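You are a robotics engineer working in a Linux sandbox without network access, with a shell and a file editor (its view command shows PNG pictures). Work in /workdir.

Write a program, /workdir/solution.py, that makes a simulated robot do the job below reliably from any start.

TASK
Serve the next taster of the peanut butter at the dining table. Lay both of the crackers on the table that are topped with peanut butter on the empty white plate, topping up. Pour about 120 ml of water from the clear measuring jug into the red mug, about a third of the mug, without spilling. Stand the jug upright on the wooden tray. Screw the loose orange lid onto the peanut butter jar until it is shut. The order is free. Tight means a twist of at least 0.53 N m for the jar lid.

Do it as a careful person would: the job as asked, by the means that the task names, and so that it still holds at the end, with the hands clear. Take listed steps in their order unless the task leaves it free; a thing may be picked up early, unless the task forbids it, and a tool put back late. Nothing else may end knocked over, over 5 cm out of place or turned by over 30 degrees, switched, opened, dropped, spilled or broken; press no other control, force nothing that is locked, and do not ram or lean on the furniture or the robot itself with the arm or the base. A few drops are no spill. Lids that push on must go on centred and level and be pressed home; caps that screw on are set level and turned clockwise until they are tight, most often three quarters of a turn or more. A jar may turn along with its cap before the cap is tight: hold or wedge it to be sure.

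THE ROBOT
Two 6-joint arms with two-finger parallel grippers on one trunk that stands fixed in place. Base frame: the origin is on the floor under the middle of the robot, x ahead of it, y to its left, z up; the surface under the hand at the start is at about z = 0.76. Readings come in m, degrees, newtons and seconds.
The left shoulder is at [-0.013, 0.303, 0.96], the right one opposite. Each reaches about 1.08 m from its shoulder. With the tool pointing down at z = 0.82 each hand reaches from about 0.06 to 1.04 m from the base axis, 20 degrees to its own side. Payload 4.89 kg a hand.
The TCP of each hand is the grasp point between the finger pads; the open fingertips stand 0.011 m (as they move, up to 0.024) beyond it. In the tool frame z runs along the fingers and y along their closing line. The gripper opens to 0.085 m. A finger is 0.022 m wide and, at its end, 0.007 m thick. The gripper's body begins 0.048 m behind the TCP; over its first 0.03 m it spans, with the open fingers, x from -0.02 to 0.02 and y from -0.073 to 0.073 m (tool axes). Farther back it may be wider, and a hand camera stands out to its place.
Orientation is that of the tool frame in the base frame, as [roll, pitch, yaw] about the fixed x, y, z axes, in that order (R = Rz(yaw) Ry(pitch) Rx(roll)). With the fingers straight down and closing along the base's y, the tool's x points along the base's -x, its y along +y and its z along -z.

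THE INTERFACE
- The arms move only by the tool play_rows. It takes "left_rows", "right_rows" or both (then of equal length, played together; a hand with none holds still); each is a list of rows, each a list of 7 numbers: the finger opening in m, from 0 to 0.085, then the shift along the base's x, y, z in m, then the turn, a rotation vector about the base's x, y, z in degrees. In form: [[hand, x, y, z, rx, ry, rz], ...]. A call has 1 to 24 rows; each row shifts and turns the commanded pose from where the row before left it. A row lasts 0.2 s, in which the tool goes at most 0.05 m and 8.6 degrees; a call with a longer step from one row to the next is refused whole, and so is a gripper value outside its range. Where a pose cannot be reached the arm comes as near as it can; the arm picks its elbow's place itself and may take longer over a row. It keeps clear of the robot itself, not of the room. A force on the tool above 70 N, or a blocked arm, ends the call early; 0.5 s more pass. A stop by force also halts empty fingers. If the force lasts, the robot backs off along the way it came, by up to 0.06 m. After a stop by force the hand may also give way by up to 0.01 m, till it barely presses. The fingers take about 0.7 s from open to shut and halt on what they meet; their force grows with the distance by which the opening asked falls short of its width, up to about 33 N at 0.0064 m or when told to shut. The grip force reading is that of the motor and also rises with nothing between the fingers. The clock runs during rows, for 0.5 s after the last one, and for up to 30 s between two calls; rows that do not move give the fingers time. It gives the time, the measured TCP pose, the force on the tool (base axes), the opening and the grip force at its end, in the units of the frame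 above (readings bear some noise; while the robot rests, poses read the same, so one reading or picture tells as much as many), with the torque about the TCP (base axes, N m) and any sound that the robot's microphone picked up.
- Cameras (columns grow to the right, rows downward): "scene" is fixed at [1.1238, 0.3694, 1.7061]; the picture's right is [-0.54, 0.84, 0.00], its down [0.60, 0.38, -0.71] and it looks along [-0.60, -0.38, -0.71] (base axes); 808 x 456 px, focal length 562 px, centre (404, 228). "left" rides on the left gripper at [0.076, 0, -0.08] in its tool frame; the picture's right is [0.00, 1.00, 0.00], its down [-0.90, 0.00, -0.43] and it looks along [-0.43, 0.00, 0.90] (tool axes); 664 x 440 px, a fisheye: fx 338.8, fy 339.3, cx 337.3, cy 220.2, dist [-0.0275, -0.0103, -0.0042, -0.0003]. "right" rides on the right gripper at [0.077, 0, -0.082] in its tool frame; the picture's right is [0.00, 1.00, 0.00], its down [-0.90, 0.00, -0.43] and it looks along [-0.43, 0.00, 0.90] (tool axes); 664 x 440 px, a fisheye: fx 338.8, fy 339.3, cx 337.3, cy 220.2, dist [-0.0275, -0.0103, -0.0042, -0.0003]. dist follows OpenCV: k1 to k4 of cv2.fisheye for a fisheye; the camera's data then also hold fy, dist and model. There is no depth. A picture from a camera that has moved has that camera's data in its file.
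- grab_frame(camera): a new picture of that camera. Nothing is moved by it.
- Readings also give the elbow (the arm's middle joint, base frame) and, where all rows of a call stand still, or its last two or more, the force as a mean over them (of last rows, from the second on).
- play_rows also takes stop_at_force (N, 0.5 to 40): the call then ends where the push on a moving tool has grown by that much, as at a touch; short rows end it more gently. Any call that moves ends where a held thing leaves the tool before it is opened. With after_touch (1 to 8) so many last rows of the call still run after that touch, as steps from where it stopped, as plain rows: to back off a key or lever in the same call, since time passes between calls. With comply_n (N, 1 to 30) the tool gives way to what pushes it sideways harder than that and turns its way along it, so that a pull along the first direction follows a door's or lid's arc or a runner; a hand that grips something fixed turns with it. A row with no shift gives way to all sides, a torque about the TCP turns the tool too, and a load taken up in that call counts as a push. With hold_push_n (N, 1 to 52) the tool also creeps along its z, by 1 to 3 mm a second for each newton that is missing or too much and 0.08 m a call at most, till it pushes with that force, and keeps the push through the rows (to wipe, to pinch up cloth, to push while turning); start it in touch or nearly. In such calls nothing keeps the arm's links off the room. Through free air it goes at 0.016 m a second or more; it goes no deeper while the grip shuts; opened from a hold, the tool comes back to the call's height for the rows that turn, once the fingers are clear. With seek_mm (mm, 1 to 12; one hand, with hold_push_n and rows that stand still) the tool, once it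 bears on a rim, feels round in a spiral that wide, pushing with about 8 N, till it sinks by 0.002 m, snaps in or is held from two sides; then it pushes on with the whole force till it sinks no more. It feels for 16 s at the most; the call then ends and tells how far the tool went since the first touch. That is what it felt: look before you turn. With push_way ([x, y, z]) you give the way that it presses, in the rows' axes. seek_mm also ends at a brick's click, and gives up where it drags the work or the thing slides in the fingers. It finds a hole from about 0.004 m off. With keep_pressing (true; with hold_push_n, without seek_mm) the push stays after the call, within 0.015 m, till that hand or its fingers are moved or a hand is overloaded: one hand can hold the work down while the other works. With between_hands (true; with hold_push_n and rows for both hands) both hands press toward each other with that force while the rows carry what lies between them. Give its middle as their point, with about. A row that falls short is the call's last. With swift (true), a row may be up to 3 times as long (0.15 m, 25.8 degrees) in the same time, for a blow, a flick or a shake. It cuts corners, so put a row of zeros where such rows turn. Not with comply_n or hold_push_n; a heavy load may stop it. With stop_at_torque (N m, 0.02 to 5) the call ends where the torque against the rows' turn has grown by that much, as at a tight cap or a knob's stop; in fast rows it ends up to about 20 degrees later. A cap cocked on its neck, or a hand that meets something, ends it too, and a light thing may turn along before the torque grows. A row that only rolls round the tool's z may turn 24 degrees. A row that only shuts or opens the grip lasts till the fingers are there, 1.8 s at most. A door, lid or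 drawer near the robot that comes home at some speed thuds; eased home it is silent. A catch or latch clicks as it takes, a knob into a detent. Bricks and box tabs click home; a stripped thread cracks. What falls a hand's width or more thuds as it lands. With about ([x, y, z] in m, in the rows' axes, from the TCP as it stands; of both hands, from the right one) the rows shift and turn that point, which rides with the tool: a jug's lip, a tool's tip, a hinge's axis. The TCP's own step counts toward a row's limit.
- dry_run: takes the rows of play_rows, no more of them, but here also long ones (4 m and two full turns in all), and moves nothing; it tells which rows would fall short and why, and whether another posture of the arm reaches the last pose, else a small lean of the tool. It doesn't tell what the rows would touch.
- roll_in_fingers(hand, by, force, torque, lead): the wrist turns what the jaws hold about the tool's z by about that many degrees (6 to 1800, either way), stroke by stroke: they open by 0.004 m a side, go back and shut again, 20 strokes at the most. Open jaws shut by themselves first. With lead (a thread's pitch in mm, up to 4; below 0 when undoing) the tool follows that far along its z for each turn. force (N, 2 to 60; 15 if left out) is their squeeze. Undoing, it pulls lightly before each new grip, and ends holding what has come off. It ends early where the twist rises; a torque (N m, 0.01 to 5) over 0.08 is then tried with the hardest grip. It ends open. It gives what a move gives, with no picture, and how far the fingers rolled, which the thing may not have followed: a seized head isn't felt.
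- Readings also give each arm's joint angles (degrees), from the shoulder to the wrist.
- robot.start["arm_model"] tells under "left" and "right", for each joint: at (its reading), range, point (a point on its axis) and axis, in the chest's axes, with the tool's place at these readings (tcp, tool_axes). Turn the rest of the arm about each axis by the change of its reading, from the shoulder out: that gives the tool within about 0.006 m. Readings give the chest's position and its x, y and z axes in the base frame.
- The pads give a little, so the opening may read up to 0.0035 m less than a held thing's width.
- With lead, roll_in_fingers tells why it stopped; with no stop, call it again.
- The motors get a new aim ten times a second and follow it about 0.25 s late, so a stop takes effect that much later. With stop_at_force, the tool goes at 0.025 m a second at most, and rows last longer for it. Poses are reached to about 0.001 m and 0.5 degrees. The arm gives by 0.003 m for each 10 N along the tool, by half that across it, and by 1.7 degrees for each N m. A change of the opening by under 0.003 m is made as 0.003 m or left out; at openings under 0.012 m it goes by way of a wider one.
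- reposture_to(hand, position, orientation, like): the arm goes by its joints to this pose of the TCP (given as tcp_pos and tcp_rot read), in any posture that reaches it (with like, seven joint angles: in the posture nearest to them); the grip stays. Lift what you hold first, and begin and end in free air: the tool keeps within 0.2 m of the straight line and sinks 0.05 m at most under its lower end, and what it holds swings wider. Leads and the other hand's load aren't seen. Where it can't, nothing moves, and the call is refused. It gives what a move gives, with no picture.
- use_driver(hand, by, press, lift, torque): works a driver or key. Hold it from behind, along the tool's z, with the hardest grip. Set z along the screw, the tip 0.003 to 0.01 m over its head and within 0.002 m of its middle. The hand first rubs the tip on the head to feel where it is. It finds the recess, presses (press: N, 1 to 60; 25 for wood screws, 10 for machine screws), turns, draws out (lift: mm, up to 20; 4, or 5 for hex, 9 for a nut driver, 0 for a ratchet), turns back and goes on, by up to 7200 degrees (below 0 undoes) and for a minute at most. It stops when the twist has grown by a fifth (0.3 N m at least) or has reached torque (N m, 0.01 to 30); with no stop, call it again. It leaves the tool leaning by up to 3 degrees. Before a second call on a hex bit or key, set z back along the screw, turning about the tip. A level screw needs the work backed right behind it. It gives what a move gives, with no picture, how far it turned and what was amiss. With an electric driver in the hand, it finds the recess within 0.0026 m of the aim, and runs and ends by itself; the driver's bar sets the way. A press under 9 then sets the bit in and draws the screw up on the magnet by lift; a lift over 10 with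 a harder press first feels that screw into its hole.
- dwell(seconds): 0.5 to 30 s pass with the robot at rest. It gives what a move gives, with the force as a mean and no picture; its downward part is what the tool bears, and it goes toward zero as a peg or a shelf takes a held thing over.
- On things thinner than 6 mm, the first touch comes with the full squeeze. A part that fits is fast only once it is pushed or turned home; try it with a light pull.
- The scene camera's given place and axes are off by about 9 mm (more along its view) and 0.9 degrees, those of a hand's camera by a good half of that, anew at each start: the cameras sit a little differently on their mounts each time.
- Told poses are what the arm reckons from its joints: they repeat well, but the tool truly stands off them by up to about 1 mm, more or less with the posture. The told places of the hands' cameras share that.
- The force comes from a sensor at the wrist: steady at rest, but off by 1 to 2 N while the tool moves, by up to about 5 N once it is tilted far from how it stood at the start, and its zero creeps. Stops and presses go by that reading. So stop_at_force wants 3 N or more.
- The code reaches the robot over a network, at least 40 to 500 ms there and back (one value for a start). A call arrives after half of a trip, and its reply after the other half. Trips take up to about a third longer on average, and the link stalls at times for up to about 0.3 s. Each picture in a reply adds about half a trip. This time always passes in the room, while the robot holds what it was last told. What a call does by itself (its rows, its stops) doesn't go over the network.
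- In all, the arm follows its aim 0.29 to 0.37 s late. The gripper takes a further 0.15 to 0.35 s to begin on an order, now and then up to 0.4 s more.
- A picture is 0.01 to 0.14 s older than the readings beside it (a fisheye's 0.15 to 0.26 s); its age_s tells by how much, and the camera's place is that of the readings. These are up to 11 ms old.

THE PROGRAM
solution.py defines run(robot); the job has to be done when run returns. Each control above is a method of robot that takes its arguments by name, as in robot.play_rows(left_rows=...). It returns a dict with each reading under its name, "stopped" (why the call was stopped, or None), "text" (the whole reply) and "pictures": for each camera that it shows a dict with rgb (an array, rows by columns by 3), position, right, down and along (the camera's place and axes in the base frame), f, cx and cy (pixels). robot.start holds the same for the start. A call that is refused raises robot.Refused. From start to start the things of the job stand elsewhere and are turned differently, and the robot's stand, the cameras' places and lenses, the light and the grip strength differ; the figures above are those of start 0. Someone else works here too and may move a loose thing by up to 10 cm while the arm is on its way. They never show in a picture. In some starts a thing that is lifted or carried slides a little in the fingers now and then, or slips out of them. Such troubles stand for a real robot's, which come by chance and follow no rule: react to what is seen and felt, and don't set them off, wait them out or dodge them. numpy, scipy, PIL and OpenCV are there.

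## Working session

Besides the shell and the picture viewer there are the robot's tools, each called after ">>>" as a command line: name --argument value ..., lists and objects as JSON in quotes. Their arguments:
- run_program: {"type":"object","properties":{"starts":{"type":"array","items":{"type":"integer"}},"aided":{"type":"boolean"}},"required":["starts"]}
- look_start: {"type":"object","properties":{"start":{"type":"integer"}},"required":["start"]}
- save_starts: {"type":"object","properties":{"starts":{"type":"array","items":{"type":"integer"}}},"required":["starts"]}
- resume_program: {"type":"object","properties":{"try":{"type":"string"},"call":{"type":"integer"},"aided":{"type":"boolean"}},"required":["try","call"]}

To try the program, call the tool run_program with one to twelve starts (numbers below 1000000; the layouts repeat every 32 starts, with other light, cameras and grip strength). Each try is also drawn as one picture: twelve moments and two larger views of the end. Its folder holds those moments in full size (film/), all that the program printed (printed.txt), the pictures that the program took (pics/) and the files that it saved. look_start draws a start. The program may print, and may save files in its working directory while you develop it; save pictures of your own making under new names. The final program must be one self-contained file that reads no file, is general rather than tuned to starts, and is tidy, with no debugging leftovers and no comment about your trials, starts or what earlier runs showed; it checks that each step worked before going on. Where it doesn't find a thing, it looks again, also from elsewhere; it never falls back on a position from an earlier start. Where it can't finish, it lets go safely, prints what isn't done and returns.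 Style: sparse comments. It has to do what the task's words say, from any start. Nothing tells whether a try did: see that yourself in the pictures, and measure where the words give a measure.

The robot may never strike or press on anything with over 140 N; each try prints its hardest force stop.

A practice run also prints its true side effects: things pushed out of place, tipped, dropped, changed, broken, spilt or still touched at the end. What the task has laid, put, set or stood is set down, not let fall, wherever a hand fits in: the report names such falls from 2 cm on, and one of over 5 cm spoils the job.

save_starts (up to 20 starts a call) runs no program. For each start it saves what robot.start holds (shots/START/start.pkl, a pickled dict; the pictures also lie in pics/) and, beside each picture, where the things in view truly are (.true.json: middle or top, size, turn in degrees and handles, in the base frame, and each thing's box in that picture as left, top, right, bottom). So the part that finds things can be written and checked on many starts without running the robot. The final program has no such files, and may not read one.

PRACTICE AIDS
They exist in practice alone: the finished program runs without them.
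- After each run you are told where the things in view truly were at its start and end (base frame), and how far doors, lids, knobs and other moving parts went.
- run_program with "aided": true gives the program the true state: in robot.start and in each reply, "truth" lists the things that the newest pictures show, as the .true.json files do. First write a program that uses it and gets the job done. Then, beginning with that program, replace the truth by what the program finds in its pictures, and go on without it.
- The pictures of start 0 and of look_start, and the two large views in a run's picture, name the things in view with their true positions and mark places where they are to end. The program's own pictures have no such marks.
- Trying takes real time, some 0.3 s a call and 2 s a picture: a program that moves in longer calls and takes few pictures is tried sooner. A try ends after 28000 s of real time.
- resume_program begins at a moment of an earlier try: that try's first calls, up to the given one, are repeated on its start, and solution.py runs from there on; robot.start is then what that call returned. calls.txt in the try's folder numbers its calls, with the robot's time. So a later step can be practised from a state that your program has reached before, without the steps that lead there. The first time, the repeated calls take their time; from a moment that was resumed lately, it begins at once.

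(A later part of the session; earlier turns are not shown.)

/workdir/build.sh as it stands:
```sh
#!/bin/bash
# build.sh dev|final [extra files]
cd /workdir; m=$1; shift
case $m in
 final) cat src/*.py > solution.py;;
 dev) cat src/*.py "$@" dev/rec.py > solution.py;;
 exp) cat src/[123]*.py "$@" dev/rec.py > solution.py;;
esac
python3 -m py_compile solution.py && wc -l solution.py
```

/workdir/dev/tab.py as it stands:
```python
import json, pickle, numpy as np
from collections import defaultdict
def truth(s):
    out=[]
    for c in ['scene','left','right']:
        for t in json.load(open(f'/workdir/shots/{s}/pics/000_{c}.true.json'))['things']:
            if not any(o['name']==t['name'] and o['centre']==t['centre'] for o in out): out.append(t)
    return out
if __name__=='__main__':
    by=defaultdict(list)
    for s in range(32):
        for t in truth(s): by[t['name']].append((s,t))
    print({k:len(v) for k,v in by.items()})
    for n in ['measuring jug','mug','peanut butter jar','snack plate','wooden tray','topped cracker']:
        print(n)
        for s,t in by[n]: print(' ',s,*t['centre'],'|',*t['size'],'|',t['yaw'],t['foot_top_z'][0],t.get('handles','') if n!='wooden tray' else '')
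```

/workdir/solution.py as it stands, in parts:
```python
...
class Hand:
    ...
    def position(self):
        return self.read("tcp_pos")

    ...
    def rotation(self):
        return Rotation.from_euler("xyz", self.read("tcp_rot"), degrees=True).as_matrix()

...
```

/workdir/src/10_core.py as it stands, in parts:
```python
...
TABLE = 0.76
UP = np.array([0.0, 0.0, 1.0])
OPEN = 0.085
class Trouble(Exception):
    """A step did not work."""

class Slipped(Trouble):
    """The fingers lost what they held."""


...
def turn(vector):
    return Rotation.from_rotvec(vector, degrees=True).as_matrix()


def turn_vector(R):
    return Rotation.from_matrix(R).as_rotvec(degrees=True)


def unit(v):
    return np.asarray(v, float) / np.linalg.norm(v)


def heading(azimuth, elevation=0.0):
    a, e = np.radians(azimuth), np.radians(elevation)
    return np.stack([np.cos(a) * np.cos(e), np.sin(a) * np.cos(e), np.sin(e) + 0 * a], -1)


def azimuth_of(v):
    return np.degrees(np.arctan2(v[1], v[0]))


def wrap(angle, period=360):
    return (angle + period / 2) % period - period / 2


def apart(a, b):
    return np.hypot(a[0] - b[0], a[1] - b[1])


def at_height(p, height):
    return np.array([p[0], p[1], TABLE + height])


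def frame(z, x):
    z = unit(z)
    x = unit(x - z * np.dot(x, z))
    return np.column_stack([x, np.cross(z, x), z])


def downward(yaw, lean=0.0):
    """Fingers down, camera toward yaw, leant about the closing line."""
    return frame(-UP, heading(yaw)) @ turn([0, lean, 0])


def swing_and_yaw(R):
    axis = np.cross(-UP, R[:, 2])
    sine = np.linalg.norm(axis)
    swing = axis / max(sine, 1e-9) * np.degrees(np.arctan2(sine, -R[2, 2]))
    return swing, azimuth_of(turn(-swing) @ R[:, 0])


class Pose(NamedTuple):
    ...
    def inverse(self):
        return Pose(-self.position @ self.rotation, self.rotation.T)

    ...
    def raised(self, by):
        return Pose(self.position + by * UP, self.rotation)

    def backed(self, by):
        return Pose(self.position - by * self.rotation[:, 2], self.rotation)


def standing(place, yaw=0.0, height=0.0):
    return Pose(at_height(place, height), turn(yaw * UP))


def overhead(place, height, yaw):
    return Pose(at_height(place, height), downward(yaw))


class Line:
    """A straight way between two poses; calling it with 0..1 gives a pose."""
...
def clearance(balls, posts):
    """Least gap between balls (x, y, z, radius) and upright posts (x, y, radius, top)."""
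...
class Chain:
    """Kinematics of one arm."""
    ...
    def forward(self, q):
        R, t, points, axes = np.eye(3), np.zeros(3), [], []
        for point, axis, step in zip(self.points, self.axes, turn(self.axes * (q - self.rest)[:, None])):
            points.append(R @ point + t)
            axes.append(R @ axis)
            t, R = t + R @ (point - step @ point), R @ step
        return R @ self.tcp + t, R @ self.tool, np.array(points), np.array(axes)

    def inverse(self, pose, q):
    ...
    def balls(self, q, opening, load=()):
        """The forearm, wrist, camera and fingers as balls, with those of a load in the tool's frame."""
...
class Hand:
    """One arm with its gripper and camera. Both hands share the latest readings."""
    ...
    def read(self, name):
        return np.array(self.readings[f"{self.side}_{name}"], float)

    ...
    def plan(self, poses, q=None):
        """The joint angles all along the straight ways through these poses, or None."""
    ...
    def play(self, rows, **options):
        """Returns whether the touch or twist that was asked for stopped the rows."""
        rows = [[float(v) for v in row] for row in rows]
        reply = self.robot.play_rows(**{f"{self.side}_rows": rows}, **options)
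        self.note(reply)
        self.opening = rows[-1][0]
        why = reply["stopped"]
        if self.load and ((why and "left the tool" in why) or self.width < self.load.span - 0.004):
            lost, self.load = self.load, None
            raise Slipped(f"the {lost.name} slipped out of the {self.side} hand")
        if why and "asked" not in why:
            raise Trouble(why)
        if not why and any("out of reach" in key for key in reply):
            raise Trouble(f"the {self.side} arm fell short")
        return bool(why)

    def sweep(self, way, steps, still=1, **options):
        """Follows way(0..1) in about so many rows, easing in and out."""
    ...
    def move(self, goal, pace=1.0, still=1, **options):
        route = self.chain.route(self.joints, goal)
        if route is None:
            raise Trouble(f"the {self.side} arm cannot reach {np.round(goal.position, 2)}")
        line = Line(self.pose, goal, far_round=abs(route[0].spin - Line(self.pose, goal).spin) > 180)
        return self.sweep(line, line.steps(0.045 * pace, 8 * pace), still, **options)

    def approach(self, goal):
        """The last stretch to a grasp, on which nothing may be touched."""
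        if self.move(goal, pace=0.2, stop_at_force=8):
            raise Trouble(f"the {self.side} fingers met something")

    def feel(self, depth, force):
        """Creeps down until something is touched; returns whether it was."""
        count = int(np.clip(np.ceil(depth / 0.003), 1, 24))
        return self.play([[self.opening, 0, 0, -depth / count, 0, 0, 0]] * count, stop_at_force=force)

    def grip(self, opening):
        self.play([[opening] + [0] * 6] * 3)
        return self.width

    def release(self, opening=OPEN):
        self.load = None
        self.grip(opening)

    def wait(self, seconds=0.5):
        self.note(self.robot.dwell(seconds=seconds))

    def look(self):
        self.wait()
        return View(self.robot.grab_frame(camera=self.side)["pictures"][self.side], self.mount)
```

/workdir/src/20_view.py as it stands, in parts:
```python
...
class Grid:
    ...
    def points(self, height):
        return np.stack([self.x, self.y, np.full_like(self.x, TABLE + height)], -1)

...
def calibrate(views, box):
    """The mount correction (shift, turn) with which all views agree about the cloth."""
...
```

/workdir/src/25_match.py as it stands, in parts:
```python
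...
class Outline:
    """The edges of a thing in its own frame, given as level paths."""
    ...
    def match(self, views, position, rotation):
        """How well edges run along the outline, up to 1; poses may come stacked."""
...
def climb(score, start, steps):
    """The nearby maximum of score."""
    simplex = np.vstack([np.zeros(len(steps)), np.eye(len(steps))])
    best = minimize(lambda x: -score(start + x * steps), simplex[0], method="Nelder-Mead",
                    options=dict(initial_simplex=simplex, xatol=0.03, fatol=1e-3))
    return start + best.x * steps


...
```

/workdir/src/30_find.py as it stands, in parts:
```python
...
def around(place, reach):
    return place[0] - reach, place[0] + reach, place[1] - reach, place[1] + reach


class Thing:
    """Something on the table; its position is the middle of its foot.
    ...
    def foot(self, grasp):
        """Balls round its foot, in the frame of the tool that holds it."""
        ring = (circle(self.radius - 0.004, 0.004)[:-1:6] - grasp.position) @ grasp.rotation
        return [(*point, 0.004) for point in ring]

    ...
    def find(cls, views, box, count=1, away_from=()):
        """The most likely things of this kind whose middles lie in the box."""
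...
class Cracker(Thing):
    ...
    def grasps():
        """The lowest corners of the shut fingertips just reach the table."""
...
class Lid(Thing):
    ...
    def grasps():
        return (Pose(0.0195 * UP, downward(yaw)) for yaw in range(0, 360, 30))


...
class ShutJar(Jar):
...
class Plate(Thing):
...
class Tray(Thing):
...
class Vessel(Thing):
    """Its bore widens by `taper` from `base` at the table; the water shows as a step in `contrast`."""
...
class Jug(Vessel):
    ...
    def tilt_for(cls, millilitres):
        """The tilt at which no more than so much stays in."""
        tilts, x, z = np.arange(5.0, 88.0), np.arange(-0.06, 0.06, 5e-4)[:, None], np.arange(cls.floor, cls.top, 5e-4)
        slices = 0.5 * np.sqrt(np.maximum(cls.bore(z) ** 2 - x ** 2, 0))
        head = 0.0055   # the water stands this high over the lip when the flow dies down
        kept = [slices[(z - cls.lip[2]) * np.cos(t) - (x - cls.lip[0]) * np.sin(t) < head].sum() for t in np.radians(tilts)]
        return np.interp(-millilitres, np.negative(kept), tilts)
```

```bash
cd /workdir; cat > src/40_table.py <<'E'


# ---------------------------------------------------------------- handling

# Lookouts and resting places of the hands: x, y, height over the table, yaw of the camera.
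SURVEY = {
    "right": [(0.76, -0.36, 0.42, 180), (0.55, -0.42, 0.42, 180), (0.6, -0.35, 0.28, 270), (0.36, -0.22, 0.4, 180),
              (0.68, -0.1, 0.34, 150), (0.6, -0.22, 0.2, 70)],
    "left": [(0.38, 0.4, 0.42, 180), (0.56, 0.3, 0.36, 90), (0.56, 0.05, 0.2, 20), (0.36, 0.05, 0.4, 180),
             (0.4, -0.12, 0.3, 265), (0.62, -0.02, 0.32, 190)],
}
REST = {"right": (0.62, -0.42, 0.44, 180), "left": (0.38, 0.4, 0.4, 180)}
CLOTH = {"right": (0.3, 0.92, -0.58, 0.15), "left": (0.22, 0.85, -0.4, 0.35)}
STAND = (-4.83, 0.0, 5.0, TABLE + 0.04)


def lookout(entry):
    return overhead(entry[:2], *entry[2:])


def best(options, rate, what):
    """The option that rates highest; a rating of None rules it out."""
    rated = [(rating, option) for option in options if (rating := rate(option)) is not None]
    if not rated:
        raise Trouble(f"there is no way to {what}")
    return max(rated, key=lambda pair: pair[0])[1]


class Table:
    """What is known about the table, and the ways to look at, take and set down its things."""

    def __init__(self, robot):
        readings = dict(robot.start)
        self.left, self.right = Hand(robot, "left", readings), Hand(robot, "right", readings)
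        self.things, self.views = [], []

    def other(self, hand):
        return self.left if hand is self.right else self.right

    # Moving

    def gap(self, hand, angles, opening=None, load=(), skip=()):
        """How near the hand comes to anything at these joint angles."""
        skip = (*skip, self.left.load, self.right.load)
        posts = [STAND] + [post for thing in self.things if thing not in skip for post in thing.posts]
        return min(clearance(hand.chain.balls(q, opening or hand.opening, load), posts) for q in angles)

    def comfort(self, hand, poses, **about):
        """Rates a way by the room around it and the arm's ease; None if it can't be gone."""
        angles = hand.plan(poses)
        if angles is None:
            return None
        last = angles[-1]
        gap = self.gap(hand, [last] + [hand.chain.inverse(poses[-2], last)] * (len(poses) > 1), **about)
        margin = min(hand.chain.margin(q) for q in angles[len(angles) // 2:])
        rating = 1000 * min(gap, 0.03) + 0.4 * min(margin, 25) - 0.02 * np.abs(last - hand.joints).max()
        return rating if gap > -0.004 else None

    def go(self, hand, goal, pace=None, still=1, skip=()):
        """Goes to a pose over whatever is in the way; a load stays as low as is safe."""
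        start, pace = hand.pose, pace or (hand.load.pace if hand.load else 1.0)
        load = hand.load.foot(hand.grasp) if hand.load else ()
        lowest = hand.grasp.position[2] + 0.03 if hand.load else 0.12
        if apart(start.position, goal.position) < 0.02 and Line(start, goal).steps(1, 10) < 1:
            hand.move(goal, pace, still)
            return
        choice = None
        for height in np.arange(lowest, 0.45, 0.015):
            up, over = (pose.raised(max(height - pose.height, 0)) for pose in (start, goal))
            rise = hand.plan([up])
            across = rise and hand.plan([over], rise[-1])
            if across:
                gap = self.gap(hand, across, load=load, skip=skip)
                if choice is None or gap > choice[0]:
                    choice = gap, up, over
                if gap > 0.011:
                    break
        if choice is None or choice[0] < -0.004:
            raise Trouble(f"the {hand.side} arm has no clear way to {np.round(goal.position, 2)}")
        if choice[1].height > start.height + 0.003:
            hand.move(choice[1], pace, still=0)
        if choice[2].height > goal.height + 0.003:
            hand.move(choice[2], pace, still=0)
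        hand.move(goal, pace, still)

    def rest(self, hand):
        goal = lookout(REST[hand.side])
        if Line(hand.pose, goal).steps(0.02, 10) > 1:
            self.go(hand, goal, still=0)

    def employ(self, hand):
        """Gets the other arm out of this one's way."""
        self.rest(self.other(hand))
        return hand

    # Looking

    def looks(self, hand, poses):
        views = []
        for pose in poses:
            if hand.plan([pose]):
                self.go(hand, pose, still=0)
                views.append(hand.look())
        return views

    def survey(self, hand, shift=0.0):
        self.employ(hand)
        views = self.looks(hand, [lookout(np.add(entry, [shift, shift, 0, 500 * shift])) for entry in SURVEY[hand.side]])
        hand.mount = calibrate(views, CLOTH[hand.side])
        return views

    def seek(self, kind, count=1):
        """Finds things of a kind in the survey, which is taken anew from elsewhere if need be."""
        for shift in (0.04, -0.04, None):
            found = kind.find(self.views, kind.zone, count)
            if len(found) == count:
                self.things += found
                return found
            if shift:
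                self.views = self.survey(self.left, shift) + self.survey(self.right, shift)
        raise Trouble(f"the {kind.name} was not found")

    def update(self, thing, views, reach=0.13):
        """Finds a thing again near where it was; returns how far off that was, or None."""
        twins = [twin.position for twin in self.things if twin is not thing and twin.name == thing.name]
        found = thing.find(views, around(thing.position, reach), 2, twins)
        if not found:
            return None
        seen = max(found, key=lambda seen: seen.rating - 1.5 * apart(seen.position, thing.position))
        off = apart(seen.position, thing.position)
        vars(thing).update(vars(seen))
        return off

    def confirm(self, hand, thing):
        """Whether a thing is about where it was believed to be; if not, it is sought from higher up."""
        off = self.update(thing, [hand.look()])
        if off is not None:
            return off < 0.012
        views, yaw = [], hand.yaw
        for turned, reach in ((0, 0.15), (70, 0.2), (-70, 0.25), (180, 0.35)):
            place = thing.position + 0.06 * unit(at_height(hand.chain.points[0], 0) - thing.position)
            views += self.looks(hand, [overhead(place, 0.28 + 0.5 * thing.top, yaw + turned)])
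            if views and self.update(thing, views, reach) is not None:
                return False
        raise Trouble(f"the {thing.name} is no longer to be seen")

    def settle(self, hand, thing, viewpoint):
        """Goes to viewpoint() until the thing is seen from there where it was expected."""
        for _ in range(4):
            self.go(hand, viewpoint(), still=0)
            if self.confirm(hand, thing):
                return
        raise Trouble(f"the {thing.name} could not be pinned down")

    def gauge(self, hand, vessel):
        """Looks into a vessel from four sides; returns the millilitres in it, or None."""
        for _ in range(3):
            self.settle(hand, vessel, lambda: overhead(vessel.position, 0.225, 190))
            views = self.looks(hand, [overhead(vessel.position, 0.225, yaw) for yaw in (280, 190, 100, 10)])
            if vessel.outline.match(views[-1:], *vessel.pose) > vessel.sure:
                return vessel.fit(views).water(views)
        raise Trouble(f"the {vessel.name} could not be measured")

    def check_hold(self, hand):
        """Corrects the grasp for a slide of the load between the pads."""
        view, tool, held = hand.look(), hand.pose, hand.grasp.inverse

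        def slid(x):
            return Pose(np.array([x[0], 0, x[1]]) / 1000, turn([0, x[2], 0])) @ held

        def score(x):
            return hand.load.outline.match([view], *(tool @ slid(x))) - 2e-4 * np.dot(x, x)

        steps = np.arange(-10, 11, 2.5)
        start = max(np.stack(np.meshgrid(steps, steps, steps), -1).reshape(-1, 3), key=score)
        hand.grasp = slid(climb(score, start, np.ones(3))).inverse

    # Taking and setting down

    def choose_grasp(self, hand, thing, then=lambda grasp: []):
        """The roomiest grasp from which the tool can go on to the poses then(grasp)."""
        def rate(grasp):
            tool = thing.pose @ grasp
            rating = self.comfort(hand, [tool.backed(thing.hover), tool], opening=thing.opening, skip=[thing])
            if rating is not None and hand.plan([tool.backed(thing.hover), *then(grasp)]):
                return rating - 0.3 * np.linalg.norm(swing_and_yaw(tool.rotation)[0])

        return best(thing.grasps(), rate, f"take the {thing.name} with the {hand.side} hand")

    def take(self, hand, thing, then=lambda grasp: []):
        if hand.opening != thing.opening:
            hand.grip(thing.opening)
        self.settle(hand, thing, lambda: (thing.pose @ self.choose_grasp(hand, thing, then)).backed(thing.hover))
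        grasp = self.choose_grasp(hand, thing, then)
        tool = thing.pose @ grasp
        self.go(hand, tool.backed(thing.hover), still=0)
        if isinstance(thing, Cracker):
            # The open fingertips feel for the table; as they shut they reach 5 mm farther.
            hand.approach(tool.raised(0.008))
            if not hand.feel(0.02, 3):
                raise Trouble("the table was not felt beside the cracker")
            hand.move(Pose(at_height(tool.position, hand.pose.height + 0.0053), tool.rotation))
        else:
            hand.approach(tool)
        if abs(hand.grip(thing.squeeze) - thing.span) > 0.004:
            raise Trouble(f"the {thing.name} is not squarely between the fingers")
        hand.load, hand.grasp = thing, grasp
        hand.move(hand.pose.raised(0.03), pace=0.2)

    def set_down(self, hand, pose):
        """Lowers the load until it stands at about this pose, lets go and draws back."""
        thing, tool = hand.load, pose @ hand.grasp
        self.go(hand, tool.raised(0.015), skip=[support for support in self.things if pose.height and hasattr(support, "floor")
                                                 and not isinstance(support, Vessel)])
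        if not hand.feel(0.045, 3 if isinstance(thing, Cracker) else 5):
            raise Trouble(f"nothing was felt under the {thing.name}")
        if hand.pose.height > tool.height + 0.012:
            hand.move(hand.pose.raised(0.02), pace=0.2)
            raise Trouble(f"something is under the {thing.name}")
        hand.release(min(thing.opening, 0.064) if isinstance(thing, Cracker) else thing.opening)
        hand.move(hand.pose.backed(thing.hover), pace=0.5, still=0)

    def free_place(self, thing, near, rate=lambda place: 0.0):
        """A bare spot for a thing, about as near as can be."""
        posts = [STAND] + [post for other in self.things if other is not thing for post in other.posts]

        def rating(place):
            room = clearance([(*place, thing.radius)], posts)
            if room > 0.02 and 0.3 <= place[0] <= 0.85 and (extra := rate(place)) is not None:
                return 1000 * min(room, 0.075) - 60 * apart(place, near) + extra

        steps = np.arange(-0.12, 0.121, 0.04)
        return best((at_height(near, 0) + [x, y, 0] for x in steps for y in steps), rating, f"set the {thing.name} down")

    def unload(self, hand):
        """After a trouble: sets down what the hand carries and brings it up, empty."""
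        if hand.load:
            thing = hand.load
            place = self.free_place(thing, thing.position,
                                    lambda place: 0.0 if hand.plan([standing(place, thing.yaw, 0.03) @ hand.grasp]) else None)
            self.set_down(hand, standing(place, thing.yaw))
        if hand.width < 0.068 or hand.opening < 0.06:
            hand.release(min(max(hand.width + 0.015, 0.07), OPEN))
        if hand.pose.height < 0.2:
            hand.move(hand.pose.backed(0.025), pace=0.3, still=0)
            hand.move(hand.pose.raised(0.09), pace=0.5, still=0)
E
cat > src/50_job.py <<'E'


# ---------------------------------------------------------------- the job

SERVING = 120       # millilitres
TIGHT = 0.85        # newton metres


class Water:
    def __init__(self, table):
        self.table, self.hand = table, table.left
        (self.jug,), (self.mug,), (self.tray,) = (table.seek(kind) for kind in (Jug, Mug, Tray))
        self.served, self.unmeasured, self.stock, self.last_tilt = 0.0, False, None, None

    def do(self):
        self.table.employ(self.hand)
        for _ in range(4):
            if self.unmeasured:
                self.measure_mug()
            if self.served > SERVING - 15:
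                break
            self.take_jug()
            self.pour()
            self.stand_jug()
        if not self.jug_on_tray():
            self.take_jug()
            self.stand_jug()
        if abs(self.served - SERVING) > 25:
            return f"the mug holds about {self.served:.0f} ml"

    def pouring(self, azimuth, tilt):
        """The jug's pose; as it tips, its lip comes forward and down over the middle of the mug."""
        away = max(1 - tilt / 48, 0)
        R = turn(azimuth * UP) @ turn([0, tilt, 0])
        lip = at_height(self.mug.position, 0.125 + 0.06 * away) - (0.005 + 0.08 * away) * heading(azimuth)
        return Pose(lip - R @ Jug.lip, R)

    def choose_azimuth(self, grasp):
        def rate(azimuth):
            poses = [self.pouring(azimuth, tilt) @ grasp for tilt in (0, 35, 70, 35, 0)]
            rating = self.table.comfort(self.hand, poses, load=self.jug.foot(grasp), skip=[self.mug, self.jug])
            return rating and rating - 0.2 * abs(azimuth - 85)

        return best(range(55, 146, 15), rate, "pour")

    def take_jug(self):
        table, jug = self.table, self.jug
        for _ in range(3):
            try:
                table.choose_grasp(self.hand, jug)
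                if self.stock is None:
                    self.stock = table.gauge(table.employ(self.hand), jug)
                if self.stock is None:
                    raise Trouble("the water in the jug was not seen")
                return table.take(table.employ(self.hand), jug, lambda grasp: [self.pouring(85, 0) @ grasp])
            except OutOfReach:
                self.bring_jug()
        raise Trouble("the jug stays out of reach")

    def bring_jug(self):
        """The right hand passes a far jug on."""
        table, hand = self.table, self.table.right
        table.take(table.employ(hand), self.jug)
        place = table.free_place(self.jug, (0.38, -0.16))

        def rate(yaw):
            tool = standing(place, yaw) @ hand.grasp
            rating = table.comfort(hand, [tool.raised(0.08), tool])
            return rating and rating - 0.1 * abs(wrap(yaw - self.jug.yaw))

        table.set_down(hand, standing(place, best(range(0, 360, 30), rate, "pass the jug on")))

    def pour(self):
        table, hand = self.table, self.hand

        def peering():
            azimuth = self.choose_azimuth(hand.grasp)
            tool = self.pouring(azimuth, 0) @ hand.grasp
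            return Pose(tool.position + 0.07 * heading(azimuth) - 0.076 * tool.rotation[:, 0] + 0.07 * UP, tool.rotation)

        table.settle(hand, self.mug, peering)
        azimuth = self.choose_azimuth(hand.grasp)
        table.go(hand, self.pouring(azimuth, 0) @ hand.grasp)
        table.check_hold(hand)
        hand.move(self.pouring(azimuth, 0) @ hand.grasp)
        tilt = Jug.tilt_for(self.stock - SERVING)
        if self.last_tilt:
            tilt = self.last_tilt + tilt - Jug.tilt_for(self.stock - self.served)
        onset = max(Jug.tilt_for(self.stock - self.served) - 9, 30)
        self.last_tilt, self.unmeasured = tilt, True
        print("stock", self.stock, "tilt", tilt, "azimuth", azimuth)
        try:
            self.tip(azimuth, onset)
            self.tip(azimuth, tilt)
            hand.wait(12)
        finally:
            if hand.load:
                self.tip(azimuth, onset)
                hand.wait(1)
                self.tip(azimuth, 0)

    def tip(self, azimuth, tilt):
        hand = self.hand
        axis = (hand.pose @ hand.grasp.inverse).rotation[:, 2]
        now = np.degrees(np.arctan2(axis @ heading(azimuth), axis[2]))
        hand.sweep(lambda s: self.pouring(azimuth, now + s * (tilt - now)) @ hand.grasp, abs(tilt - now) / 3 + 0.1)

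    def stand_jug(self):
        table, hand = self.table, self.hand

        def stance(yaw):
            return standing(self.tray.position + 0.02 * heading(yaw), yaw, Tray.floor)

        def rate(yaw):
            tool = stance(yaw) @ hand.grasp
            rating = table.comfort(hand, [tool.raised(0.11), tool], skip=[self.tray])
            room = min(apart(tool.position, hand.chain.points[0]), 0.36)
            return rating and rating + 200 * room - 0.05 * abs(wrap(yaw - self.jug.yaw))

        def above():
            self.tray_yaw = best(range(0, 360, 20), rate, "stand the jug on the tray")
            return (stance(self.tray_yaw) @ hand.grasp).raised(0.11)

        table.settle(hand, self.tray, above)
        table.set_down(hand, stance(self.tray_yaw))

    def measure_mug(self):
        served = self.table.gauge(self.hand, self.mug)
        print("served", served, self.mug.level, self.mug.step)
        self.served, self.unmeasured = SERVING if served is None else served, False

    def jug_on_tray(self):
        x, y, _ = (self.tray.pose.inverse @ self.jug.pose).position
        return abs(x) < 0.11 and abs(y) < 0.065


class Crackers:
    def __init__(self, table, jar):
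        self.table, self.hand, self.jar = table, table.right, jar
        self.crackers, (self.plate,) = table.seek(Cracker, 2), table.seek(Plate)

    def do(self):
        self.table.employ(self.hand)
        for _ in range(4):
            waiting = [cracker for cracker in self.crackers if not self.on_plate(cracker)]
            if not waiting:
                return None
            self.lay(min(waiting, key=lambda cracker: apart(cracker.position, self.plate.position)))
        raise Trouble("a cracker does not stay on the plate")

    def on_plate(self, cracker):
        return apart(cracker.position, self.plate.position) < 0.065

    def choose_place(self, cracker, grasp):
        """Side by side, with the fingers across the line between the two."""
        laid = [other for other in self.crackers if other is not cracker and self.on_plate(other)]
        if laid:
            side = azimuth_of(self.plate.position - laid[0].position)
            distance = max(0.07 - apart(self.plate.position, laid[0].position), 0.02)
            sides = [side]
        else:
            distance, sides = 0.035, range(0, 360, 30)
        reach = azimuth_of(self.plate.position - self.hand.chain.points[0])
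        options = [standing(self.plate.position + distance * heading(side), side + flip - azimuth_of(grasp.rotation[:, 0]),
                            Plate.floor) for side in sides for flip in (0, 180)]

        def rate(pose):
            tool = pose @ grasp
            rating = self.table.comfort(self.hand, [tool.raised(0.05), tool], skip=[self.plate, *self.crackers])
            return rating and rating + 100 * (pose.position - self.plate.position) @ heading(reach)

        return best(options, rate, "reach the plate")

    def lay(self, cracker):
        table, hand = self.table, self.hand
        table.take(hand, cracker)
        table.settle(hand, self.plate, lambda: (self.choose_place(cracker, hand.grasp) @ hand.grasp).raised(0.035))
        table.set_down(hand, self.choose_place(cracker, hand.grasp))
        table.confirm(hand, cracker)


class Closing:
    """The jar is brought to where one hand can hold it while the other screws the lid on."""

    def __init__(self, table):
        self.table, self.left, self.right = table, table.left, table.right
        (self.jar,), (self.lid,) = table.seek(Jar), table.seek(Lid)
        self.home, self.tight = None, False

    def holding(self, place, azimuth=110):
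        """The holder's poses: above the jar, behind it, and round it."""
        hold = Pose(at_height(place, 0.036) - 0.005 * heading(azimuth), frame(heading(azimuth, -18), UP))
        return hold.backed(0.05).raised(0.1), hold.backed(0.035), hold

    def bring_jar(self):
        table, hand, jar = self.table, self.right, self.jar
        if self.home and apart(jar.position, self.bench) < 0.03:
            return
        table.take(table.employ(hand), jar)
        self.home = self.home or jar.pose
        low = [thing for thing in table.things if isinstance(thing, (Cracker, Lid, Jar))]

        def rate(place):
            if hand.plan([standing(place, jar.yaw) @ hand.grasp]):
                return table.comfort(hand, self.holding(place), skip=low)

        self.bench = table.free_place(jar, (0.42, -0.15), rate)
        table.set_down(hand, standing(self.bench, jar.yaw))

    def do(self):
        if not self.tight:
            self.bring_jar()
            if not isinstance(self.jar, ShutJar):
                self.fetch_lid()
                self.hold_jar()
                self.seat_lid()
            else:
                self.hold_jar()
            self.screw()
            self.let_go()
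        self.return_jar()

    def fetch_lid(self):
        table, lid = self.table, self.lid
        if not lid.top_up:
            table.take(table.employ(self.right), lid)
            if not lid.top_up:
                return self.hand_over()
            table.unload(self.right)
        table.take(table.employ(self.left), lid)

    def hand_over(self):
        """The right hand holds the lid out top first and the left takes it from that side."""
        table, left, right, lid = self.table, self.left, self.right, self.lid

        def offering(place):
            return [Pose(at_height(place, 0.24), frame(heading(*way), UP)) for way in ((135, -30), (115, 20))]

        def rate(place):
            rating = table.comfort(right, offering(place))
            return rating and rating - 60 * apart(place, (0.45, -0.15))

        halfway, offer = offering(best([(x, y) for x in (0.4, 0.45, 0.5) for y in (-0.15, -0.1, -0.05, 0)], rate,
                                       "hand the lid over"))
        table.go(right, Pose(halfway.position, right.pose.rotation), still=0)
        right.move(halfway, still=0)
        right.move(offer, pace=0.6)
        table.check_hold(right)
        top = right.pose @ right.grasp.inverse
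        inward = top.rotation[:, 2]
        closing = right.pose.rotation[:, 1]
        meet = Pose(top.position - 0.0005 * inward, frame(inward, -closing * np.sign(closing[0])))
        left.grip(OPEN)
        table.go(left, Pose(meet.backed(0.1).raised(0.1).position, frame(-UP, meet.rotation[:, 0])), still=0)
        left.move(meet.backed(0.1))
        left.look()
        left.move(meet.backed(0.035), pace=0.5, still=0)
        left.approach(meet)
        if abs(left.grip(0) - lid.span) > 0.004:
            left.release()
            left.move(meet.backed(0.1))
            raise Trouble("the left hand missed the lid")
        right.release()
        lid.top_up, left.load, left.grasp = True, lid, Pose(0.0185 * UP, downward(0))
        right.move(right.pose.backed(0.06), pace=0.5, still=0)
        left.move(left.pose.backed(0.06), pace=0.5, still=0)

    def hold_jar(self):
        table, left, right, jar = self.table, self.left, self.right, self.jar
        aside = overhead(jar.position + [0, 0.17, 0], 0.24, 155)
        left.move(aside, pace=0.6, still=0)
        right.grip(OPEN)
        above, behind, hold = self.holding(jar.position)
        right.move(above)
        if not table.confirm(right, jar):
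            raise Trouble("the jar has moved")
        above, behind, hold = self.holding(jar.position)
        right.move(behind, pace=0.5, still=0)
        right.approach(hold)
        if abs(right.grip(0) - jar.span) > 0.004:
            raise Trouble("the jar is not squarely between the fingers")

    def seat_lid(self):
        table, left, jar = self.table, self.left, self.jar
        table.go(left, overhead(jar.position - 0.06 * heading(150), 0.2, 150))
        if table.update(jar, [left.look()], 0.015) is None:
            raise Trouble("the jar's neck was not seen")
        table.check_hold(left)
        seated = standing(jar.position, 150 - azimuth_of(left.grasp.rotation[:, 0]), 0.084) @ left.grasp
        left.move(seated.raised(0.03), pace=0.5, still=0)
        left.move(seated.raised(0.02), pace=0.2)
        self.right.look()
        if not left.feel(0.03, 4):
            raise Trouble("the lid did not meet the jar")
        print("lid touch", left.pose.height - seated.height)
        if left.pose.height > seated.height + 0.004:
            left.play([[0] * 7] * 3, hold_push_n=8, seek_mm=6)
            print("lid sought", left.pose.height - seated.height)
        if abs(left.pose.height - seated.height) > 0.004:
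            left.move(seated.raised(0.03), pace=0.3)
            raise Trouble("the lid does not sit on the neck")
        centre = (left.pose @ left.grasp.inverse).position
        left.release()
        shut = ShutJar(at_height(centre, 0))
        shut.yaw = jar.yaw
        table.things = [thing for thing in table.things if thing not in (jar, self.lid)] + [shut]
        self.jar = shut
        self.right.look()

    def screw(self):
        left, right, turned = self.left, self.right, 0.0
        if apart(left.pose.position, self.jar.position) > 0.02:
            left.grip(OPEN)
            self.table.go(left, overhead(self.jar.position, 0.14, 150))
            left.approach(overhead(self.jar.position, 0.102, 150))
        for _ in range(10):
            left.move(overhead(self.jar.position, 0.102, 150))
            if abs(left.grip(0) - Lid.span) > 0.004:
                raise Trouble("the lid is not squarely between the fingers")
            left.wait()
            free, start = left.read("moment")[2], left.yaw
            stopped = left.play([[0, 0, 0, 0, 0, 0, -3]] * 24, hold_push_n=6, stop_at_torque=0.25)
            while stopped and wrap(start - left.yaw) < 85:
                left.wait()
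                twist = left.read("moment")[2] - free
                print("  twist", round(twist, 2), round(turned + wrap(start - left.yaw), 1), left.pose.height)
                if twist > TIGHT:
                    self.tight = True
                    break
                left.play([[0, 0, 0, 0, 0, 0, -np.clip(3 * (TIGHT - twist), 0.7, 2.5)]])
            turned += wrap(start - left.yaw)
            left.release()
            if self.tight:
                right.look()
                return
        raise Trouble("the lid does not come tight")

    def let_go(self):
        left, right = self.left, self.right
        left.move(left.pose.raised(0.1), pace=0.5, still=0)
        self.table.rest(left)
        right.release()
        right.move(right.pose.backed(0.035), pace=0.3, still=0)
        right.move(right.pose.backed(0.015).raised(0.14), pace=0.6, still=0)

    def return_jar(self):
        table, hand, jar = self.table, self.right, self.jar
        if apart(jar.position, self.home.position) < 0.015:
            return

        def rate(grasp):
            tool = self.home @ grasp
            return table.comfort(hand, [tool.raised(0.03), tool], skip=[jar])

        table.take(table.employ(hand), jar, lambda grasp: [self.home @ grasp])
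        table.set_down(hand, self.home)
        table.confirm(hand, jar)


def attempt(table, step, refused, tries=4):
    """Runs a step until it works; returns what is left amiss, if anything."""
    for _ in range(tries):
        try:
            return step()
        except (Trouble, refused) as trouble:
            amiss = str(trouble)
            print("Trouble:", amiss)
        for hand in (table.left, table.right):
            try:
                table.unload(hand)
            except (Trouble, refused) as trouble:
                print("Trouble:", trouble)
    return amiss


def run(robot):
    table = Table(robot)
    table.views = table.survey(table.right) + table.survey(table.left)
    table.seek(Cruet)
    water, closing = Water(table), Closing(table)
    crackers = Crackers(table, closing)
    for what, step in (("water", water.do), ("jar", closing.bring_jar), ("crackers", crackers.do), ("lid", closing.do)):
        amiss = attempt(table, step, robot.Refused)
        if amiss:
            print(f"Not done: {what}: {amiss}")
    table.rest(table.right)
    table.rest(table.left)
E
python3 - <<'E'
s=open('/workdir/src/10_core.py').read()
s=s.replace('''class Slipped(Trouble):
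    """The fingers lost what they held."""''','''class OutOfReach(Trouble):
    """An arm has no way to do what it should."""''').replace('raise Slipped(','raise Trouble(').replace('raise Trouble(f"the {self.side} arm cannot reach','raise OutOfReach(f"the {self.side} arm cannot reach')
open('/workdir/src/10_core.py','w').write(s)
s=open('/workdir/src/40_table.py').read()
s=s.replace('raise Trouble(f"there is no way','raise OutOfReach(f"there is no way').replace('raise Trouble(f"the {hand.side} arm has no clear way','raise OutOfReach(f"the {hand.side} arm has no clear way')
open('/workdir/src/40_table.py','w').write(s)
E
./build.sh dev
```

```text
1489 solution.py
```

```bash
cd /workdir; wc -l src/*; cat > dev/fake3.py <<'E'
# kinematic stand-in with truth-based finders: fake3.py N... [-v] [-m]
import sys,os,pickle,glob,time,traceback; os.chdir('/workdir'); sys.path.insert(0,'dev')
from tab import truth
for f in sorted(glob.glob('src/*.py')): exec(compile(open(f).read(),f,'exec'))
np.set_printoptions(precision=3,suppress=True,linewidth=170)
class Obj:
    def __init__(s,kind,c,yaw): s.kind=kind; s.pose=standing(c,yaw); s.by=None
class Fake:
    class Refused(Exception): pass
    def __init__(s,n):
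        s.start=pickle.load(open(f'shots/{n}/start.pkl','rb')); s.st=dict(s.start); s.t=0; s.calls=0; s.pics=0
        s.arm={h:Chain(s.start['arm_model'][h],np.array([0,0,.96])) for h in('left','right')}; s.q={h:s.arm[h].rest.copy() for h in s.arm}
        s.w={h:OPEN for h in s.arm}; s.O=[]; s.screwed=0; s.mug=0; s.low=(9,)
        T=truth(n); rng=s.rng=np.random.default_rng(n+int(os.environ.get('SEED',0)))
        g=lambda nm:[t for t in T if t['name']==nm and not(nm=='mug' and t['centre'][0]>.6)]
        for K,nm in((Cracker,'topped cracker'),(Jar,'peanut butter jar'),(Plate,'snack plate'),(Mug,'mug'),(Jug,'measuring jug'),(Tray,'wooden tray')):
            for t in g(nm): s.O.append(Obj(K,np.array(t['centre'])-{Mug:.019,Jug:.015}.get(K,0)*heading(t['yaw']),t['yaw']+180*(K is Jug)))
        s.O.append(Obj(Lid,np.array(g('snack plate')[0]['centre'])+[-.021,-.176,0],0)); s.O[-1].pose=s.O[-1].pose
        s.O.append(Obj(Cruet,np.array(g('mini pumpkin')[0]['centre'])+[.239,.019,0],0)); s.up=False
        if '-m' in sys.argv:
            for _ in range(200):
                o=s.O[rng.integers(len(s.O)-1)]; p=o.pose.position+rng.uniform(.05,.1)*heading(rng.uniform(0,360)); rad=lambda k:{Tray:.15,Mug:.05}.get(k,k.radius)
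                if p[0]>.2+rad(o.kind) and p[1]>s.O[-1].pose.position[1]+.13 and all(apart(p,a.pose.position)>rad(a.kind)+rad(o.kind)+.01 for a in s.O if a is not o): o.pose=Pose(p,o.pose.rotation); print('moved',o.kind.name,p); break
        s.jar0=[o for o in s.O if o.kind is Jar][0].pose
    def floor(s,o):
        for a in s.O:
            if a.kind in(Plate,Tray) and apart(a.pose.position,o.pose.position)<.08: return a.kind.floor
            if o.kind is Lid and a.kind is Jar and apart(a.pose.position,o.pose.position)<.01: return .084
        return 0
    def play_rows(s,**k):
        s.calls+=1; why=None
        for h in s.arm:
            if h+'_rows' not in k: continue
            p,R=s.arm[h].forward(s.q[h])[:2]; assert 1<=len(k[h+'_rows'])<=24
            for r in k[h+'_rows']:
                assert np.linalg.norm(r[1:4])<=.05 and np.linalg.norm(r[4:])<=8.6 and 0<=r[0]<=.085,r
                p=p+r[1:4]; R=turn(r[4:])@R; q=s.arm[h].inverse((p,R),s.q[h]); s.t+=max(.2,np.linalg.norm(r[1:4])/.025 if 'stop_at_force' in k else 0)
                assert q is not None and s.arm[h].margin(q)>0,(h,p,q,s.q[h]); s.q[h]=q; tool=Pose(p,R)
                near=[o for o in s.O if hasattr(o.kind,'span') and np.linalg.norm((o.pose@Pose(np.array({Jug:[-.079,0,.12],Jar:[0,0,.06]}.get(o.kind,[0,0,.01])),np.eye(3))).position-p)<(.045 if o.kind is Jar else .025)]
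                near.sort(key=lambda o:o.kind is not Lid)
                if s.screwed>250 and h=='right': near=[o for o in near if o.kind is Jar]
                if near and r[0]<near[0].kind.span:
                    o=near[0]
                    if s.w[h]!=o.kind.span:
                        if o.kind is Lid and o.by: o.pose=o.pose@Pose(.018*UP,turn([180,0,0])); s.up=True
                        o.by=h; o.g=tool.inverse@o.pose
                    s.w[h]=o.kind.span
                else:
                    s.w[h]=r[0]
                    for o in s.O:
                        if o.by==h: o.by=None
                held=[o for o in s.O if o.by==h]
                for o in held:
                    o.pose=tool@o.g
                    if o.kind is Lid and s.floor(o)>.05 and h=='left' and o.pose.height<.09:
                        s.screwed-=r[6]
                        if 'stop_at_torque' in k and s.screwed>260: why='torque grew by the amount asked'
                    if 'stop_at_force' in k and o.pose.height<=s.floor(o) and r[3]<0: why='force changed by as much as was asked'
                if not held and 'stop_at_force' in k and tool.height<.0155 and r[3]<0: why='force changed by as much as was asked'
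                posts=[P for o in s.O if not o.by and (apart(o.pose.position,p)>.1 or o.kind is Cruet) and o.kind not in(Tray,) for P in o.kind(o.pose.position).posts]
                gap=clearance(s.arm[h].balls(q,s.w[h]),posts)
                if gap<s.low[0]: s.low=(round(gap,3),h,p.round(2),[f.name for f in traceback.extract_stack()[4:-2]][-4:])
                if why: break
            s.st[h+'_tcp_pos']=list(p.round(4)); s.st[h+'_tcp_rot']=list(Rotation.from_matrix(R).as_euler('xyz',degrees=True)); s.st[h+'_joint angles']=list(np.insert(q,2,0)); s.t+=.9
            s.st[h+'_grip_width']=s.w[h]; s.st[h+'_moment']=[0,0,max(0,s.screwed-259)*.2*(s.w['left']<.08)]
            if '-v' in sys.argv: print(h,p.round(3),q.round(0),[f.name for f in traceback.extract_stack()[4:-2]][-4:])
        return dict(s.st,stopped=why)
    def dwell(s,seconds): s.t+=seconds; s.calls+=1; return {**s.st,'left_mean force':[0,0,0],'right_mean force':[0,0,0]}
def _find(cls,views,box,count=1,away_from=()):
    out=[]
    for o in F.O:
        p=o.pose.position
        if issubclass(cls,o.kind) and box[0]<=p[0]<=box[1] and box[2]<=p[1]<=box[3] and all(apart(p,a)>.03 for a in away_from):
            t=cls(at_height(p,0),.6); t.yaw=azimuth_of(o.pose.rotation[:,0])%cls.period if cls.period else 0
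            if cls is Lid: t.top_up=F.up
            out.append(t)
    return out[:count]
def _look(h): F.pics+=1; h.wait(); return None
Thing.find=classmethod(_find); Thing.fit=lambda s,v:s; Hand.look=_look; calibrate=lambda v,b:np.zeros(6); Table.check_hold=lambda s,h:None
Outline.match=lambda *a:.6
def _water(s,v):
    s.level=s.step=0
    if isinstance(s,Jug): return 410
    F.mug+=1; return 95 if F.mug==1 and '-t' in sys.argv else 120
Vessel.water=_water
_p=print
def print(*a,**k):
    if '-v' in sys.argv or str(a[0]).startswith(('Trouble','Not','moved','>')): _p(*a,**k)
for n in [int(a) for a in sys.argv[1:] if a[0]!='-']:
    F=Fake(n); t0=time.time()
    try: run(F)
    except Exception: traceback.print_exc()
    jar=[o for o in F.O if o.kind is Jar][0].pose
    print('>',n,'time',round(F.t),'calls',F.calls,'pics',F.pics,'cpu',round(time.time()-t0),'jar',round(apart(jar[0],F.jar0[0]),3),round(np.linalg.norm(turn_vector(jar[1]@F.jar0[1].T))),'gap',F.low)
E
python3 dev/fake3.py 0 2>&1 | tail -30
```

```text
  322 src/10_core.py
  143 src/20_view.py
  123 src/25_match.py
  234 src/30_find.py
  246 src/40_table.py
  387 src/50_job.py
 1455 total
Trouble: the cracker slipped out of the right hand
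Trouble: the cracker slipped out of the right hand
Trouble: the lid slipped out of the right hand
Trouble: there is no way to take the lid with the right hand
Trouble: there is no way to take the lid with the right hand
Trouble: there is no way to take the lid with the right hand
Not done: lid: there is no way to take the lid with the right hand
> 0 time 297 calls 126 pics 29 cpu 4 jar 0.469 0 gap (np.float64(0.02), 'right', array([ 0.56, -0.2 ,  0.81]), ['settle', 'go', 'move', 'sweep'])
```

```bash
cd /workdir; python3 - <<'E'
s=open('dev/fake3.py').read()
s=s.replace("                if s.screwed>250 and h=='right': near=[o for o in near if o.kind is Jar]\n","""                if s.screwed>250 and h=='right': near=[o for o in near if o.kind is Jar]
                if s.w[h] in(.072,.053,.048,.0705) and s.hold.get(h): near=[s.hold[h]]
""").replace("o.by=h; o.g=tool.inverse@o.pose","o.by=h; o.g=tool.inverse@o.pose; s.hold[h]=o").replace("                    s.w[h]=r[0]\n","                    s.w[h]=r[0]; s.hold[h]=None\n").replace("s.mug=0;","s.mug=0; s.hold={};")
s=s.replace("if s.w[h]!=o.kind.span:","if s.hold.get(h) is not o:").replace("round(gap,3)","float(round(gap,3))")
open('dev/fake3.py','w').write(s)
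E
python3 dev/fake3.py 0 2>&1 | tail -30
```

```text
> 0 time 458 calls 204 pics 41 cpu 6 jar 0.0 0 gap (0.019, 'right', array([ 0.56, -0.2 ,  0.81]), ['settle', 'go', 'move', 'sweep'])
```

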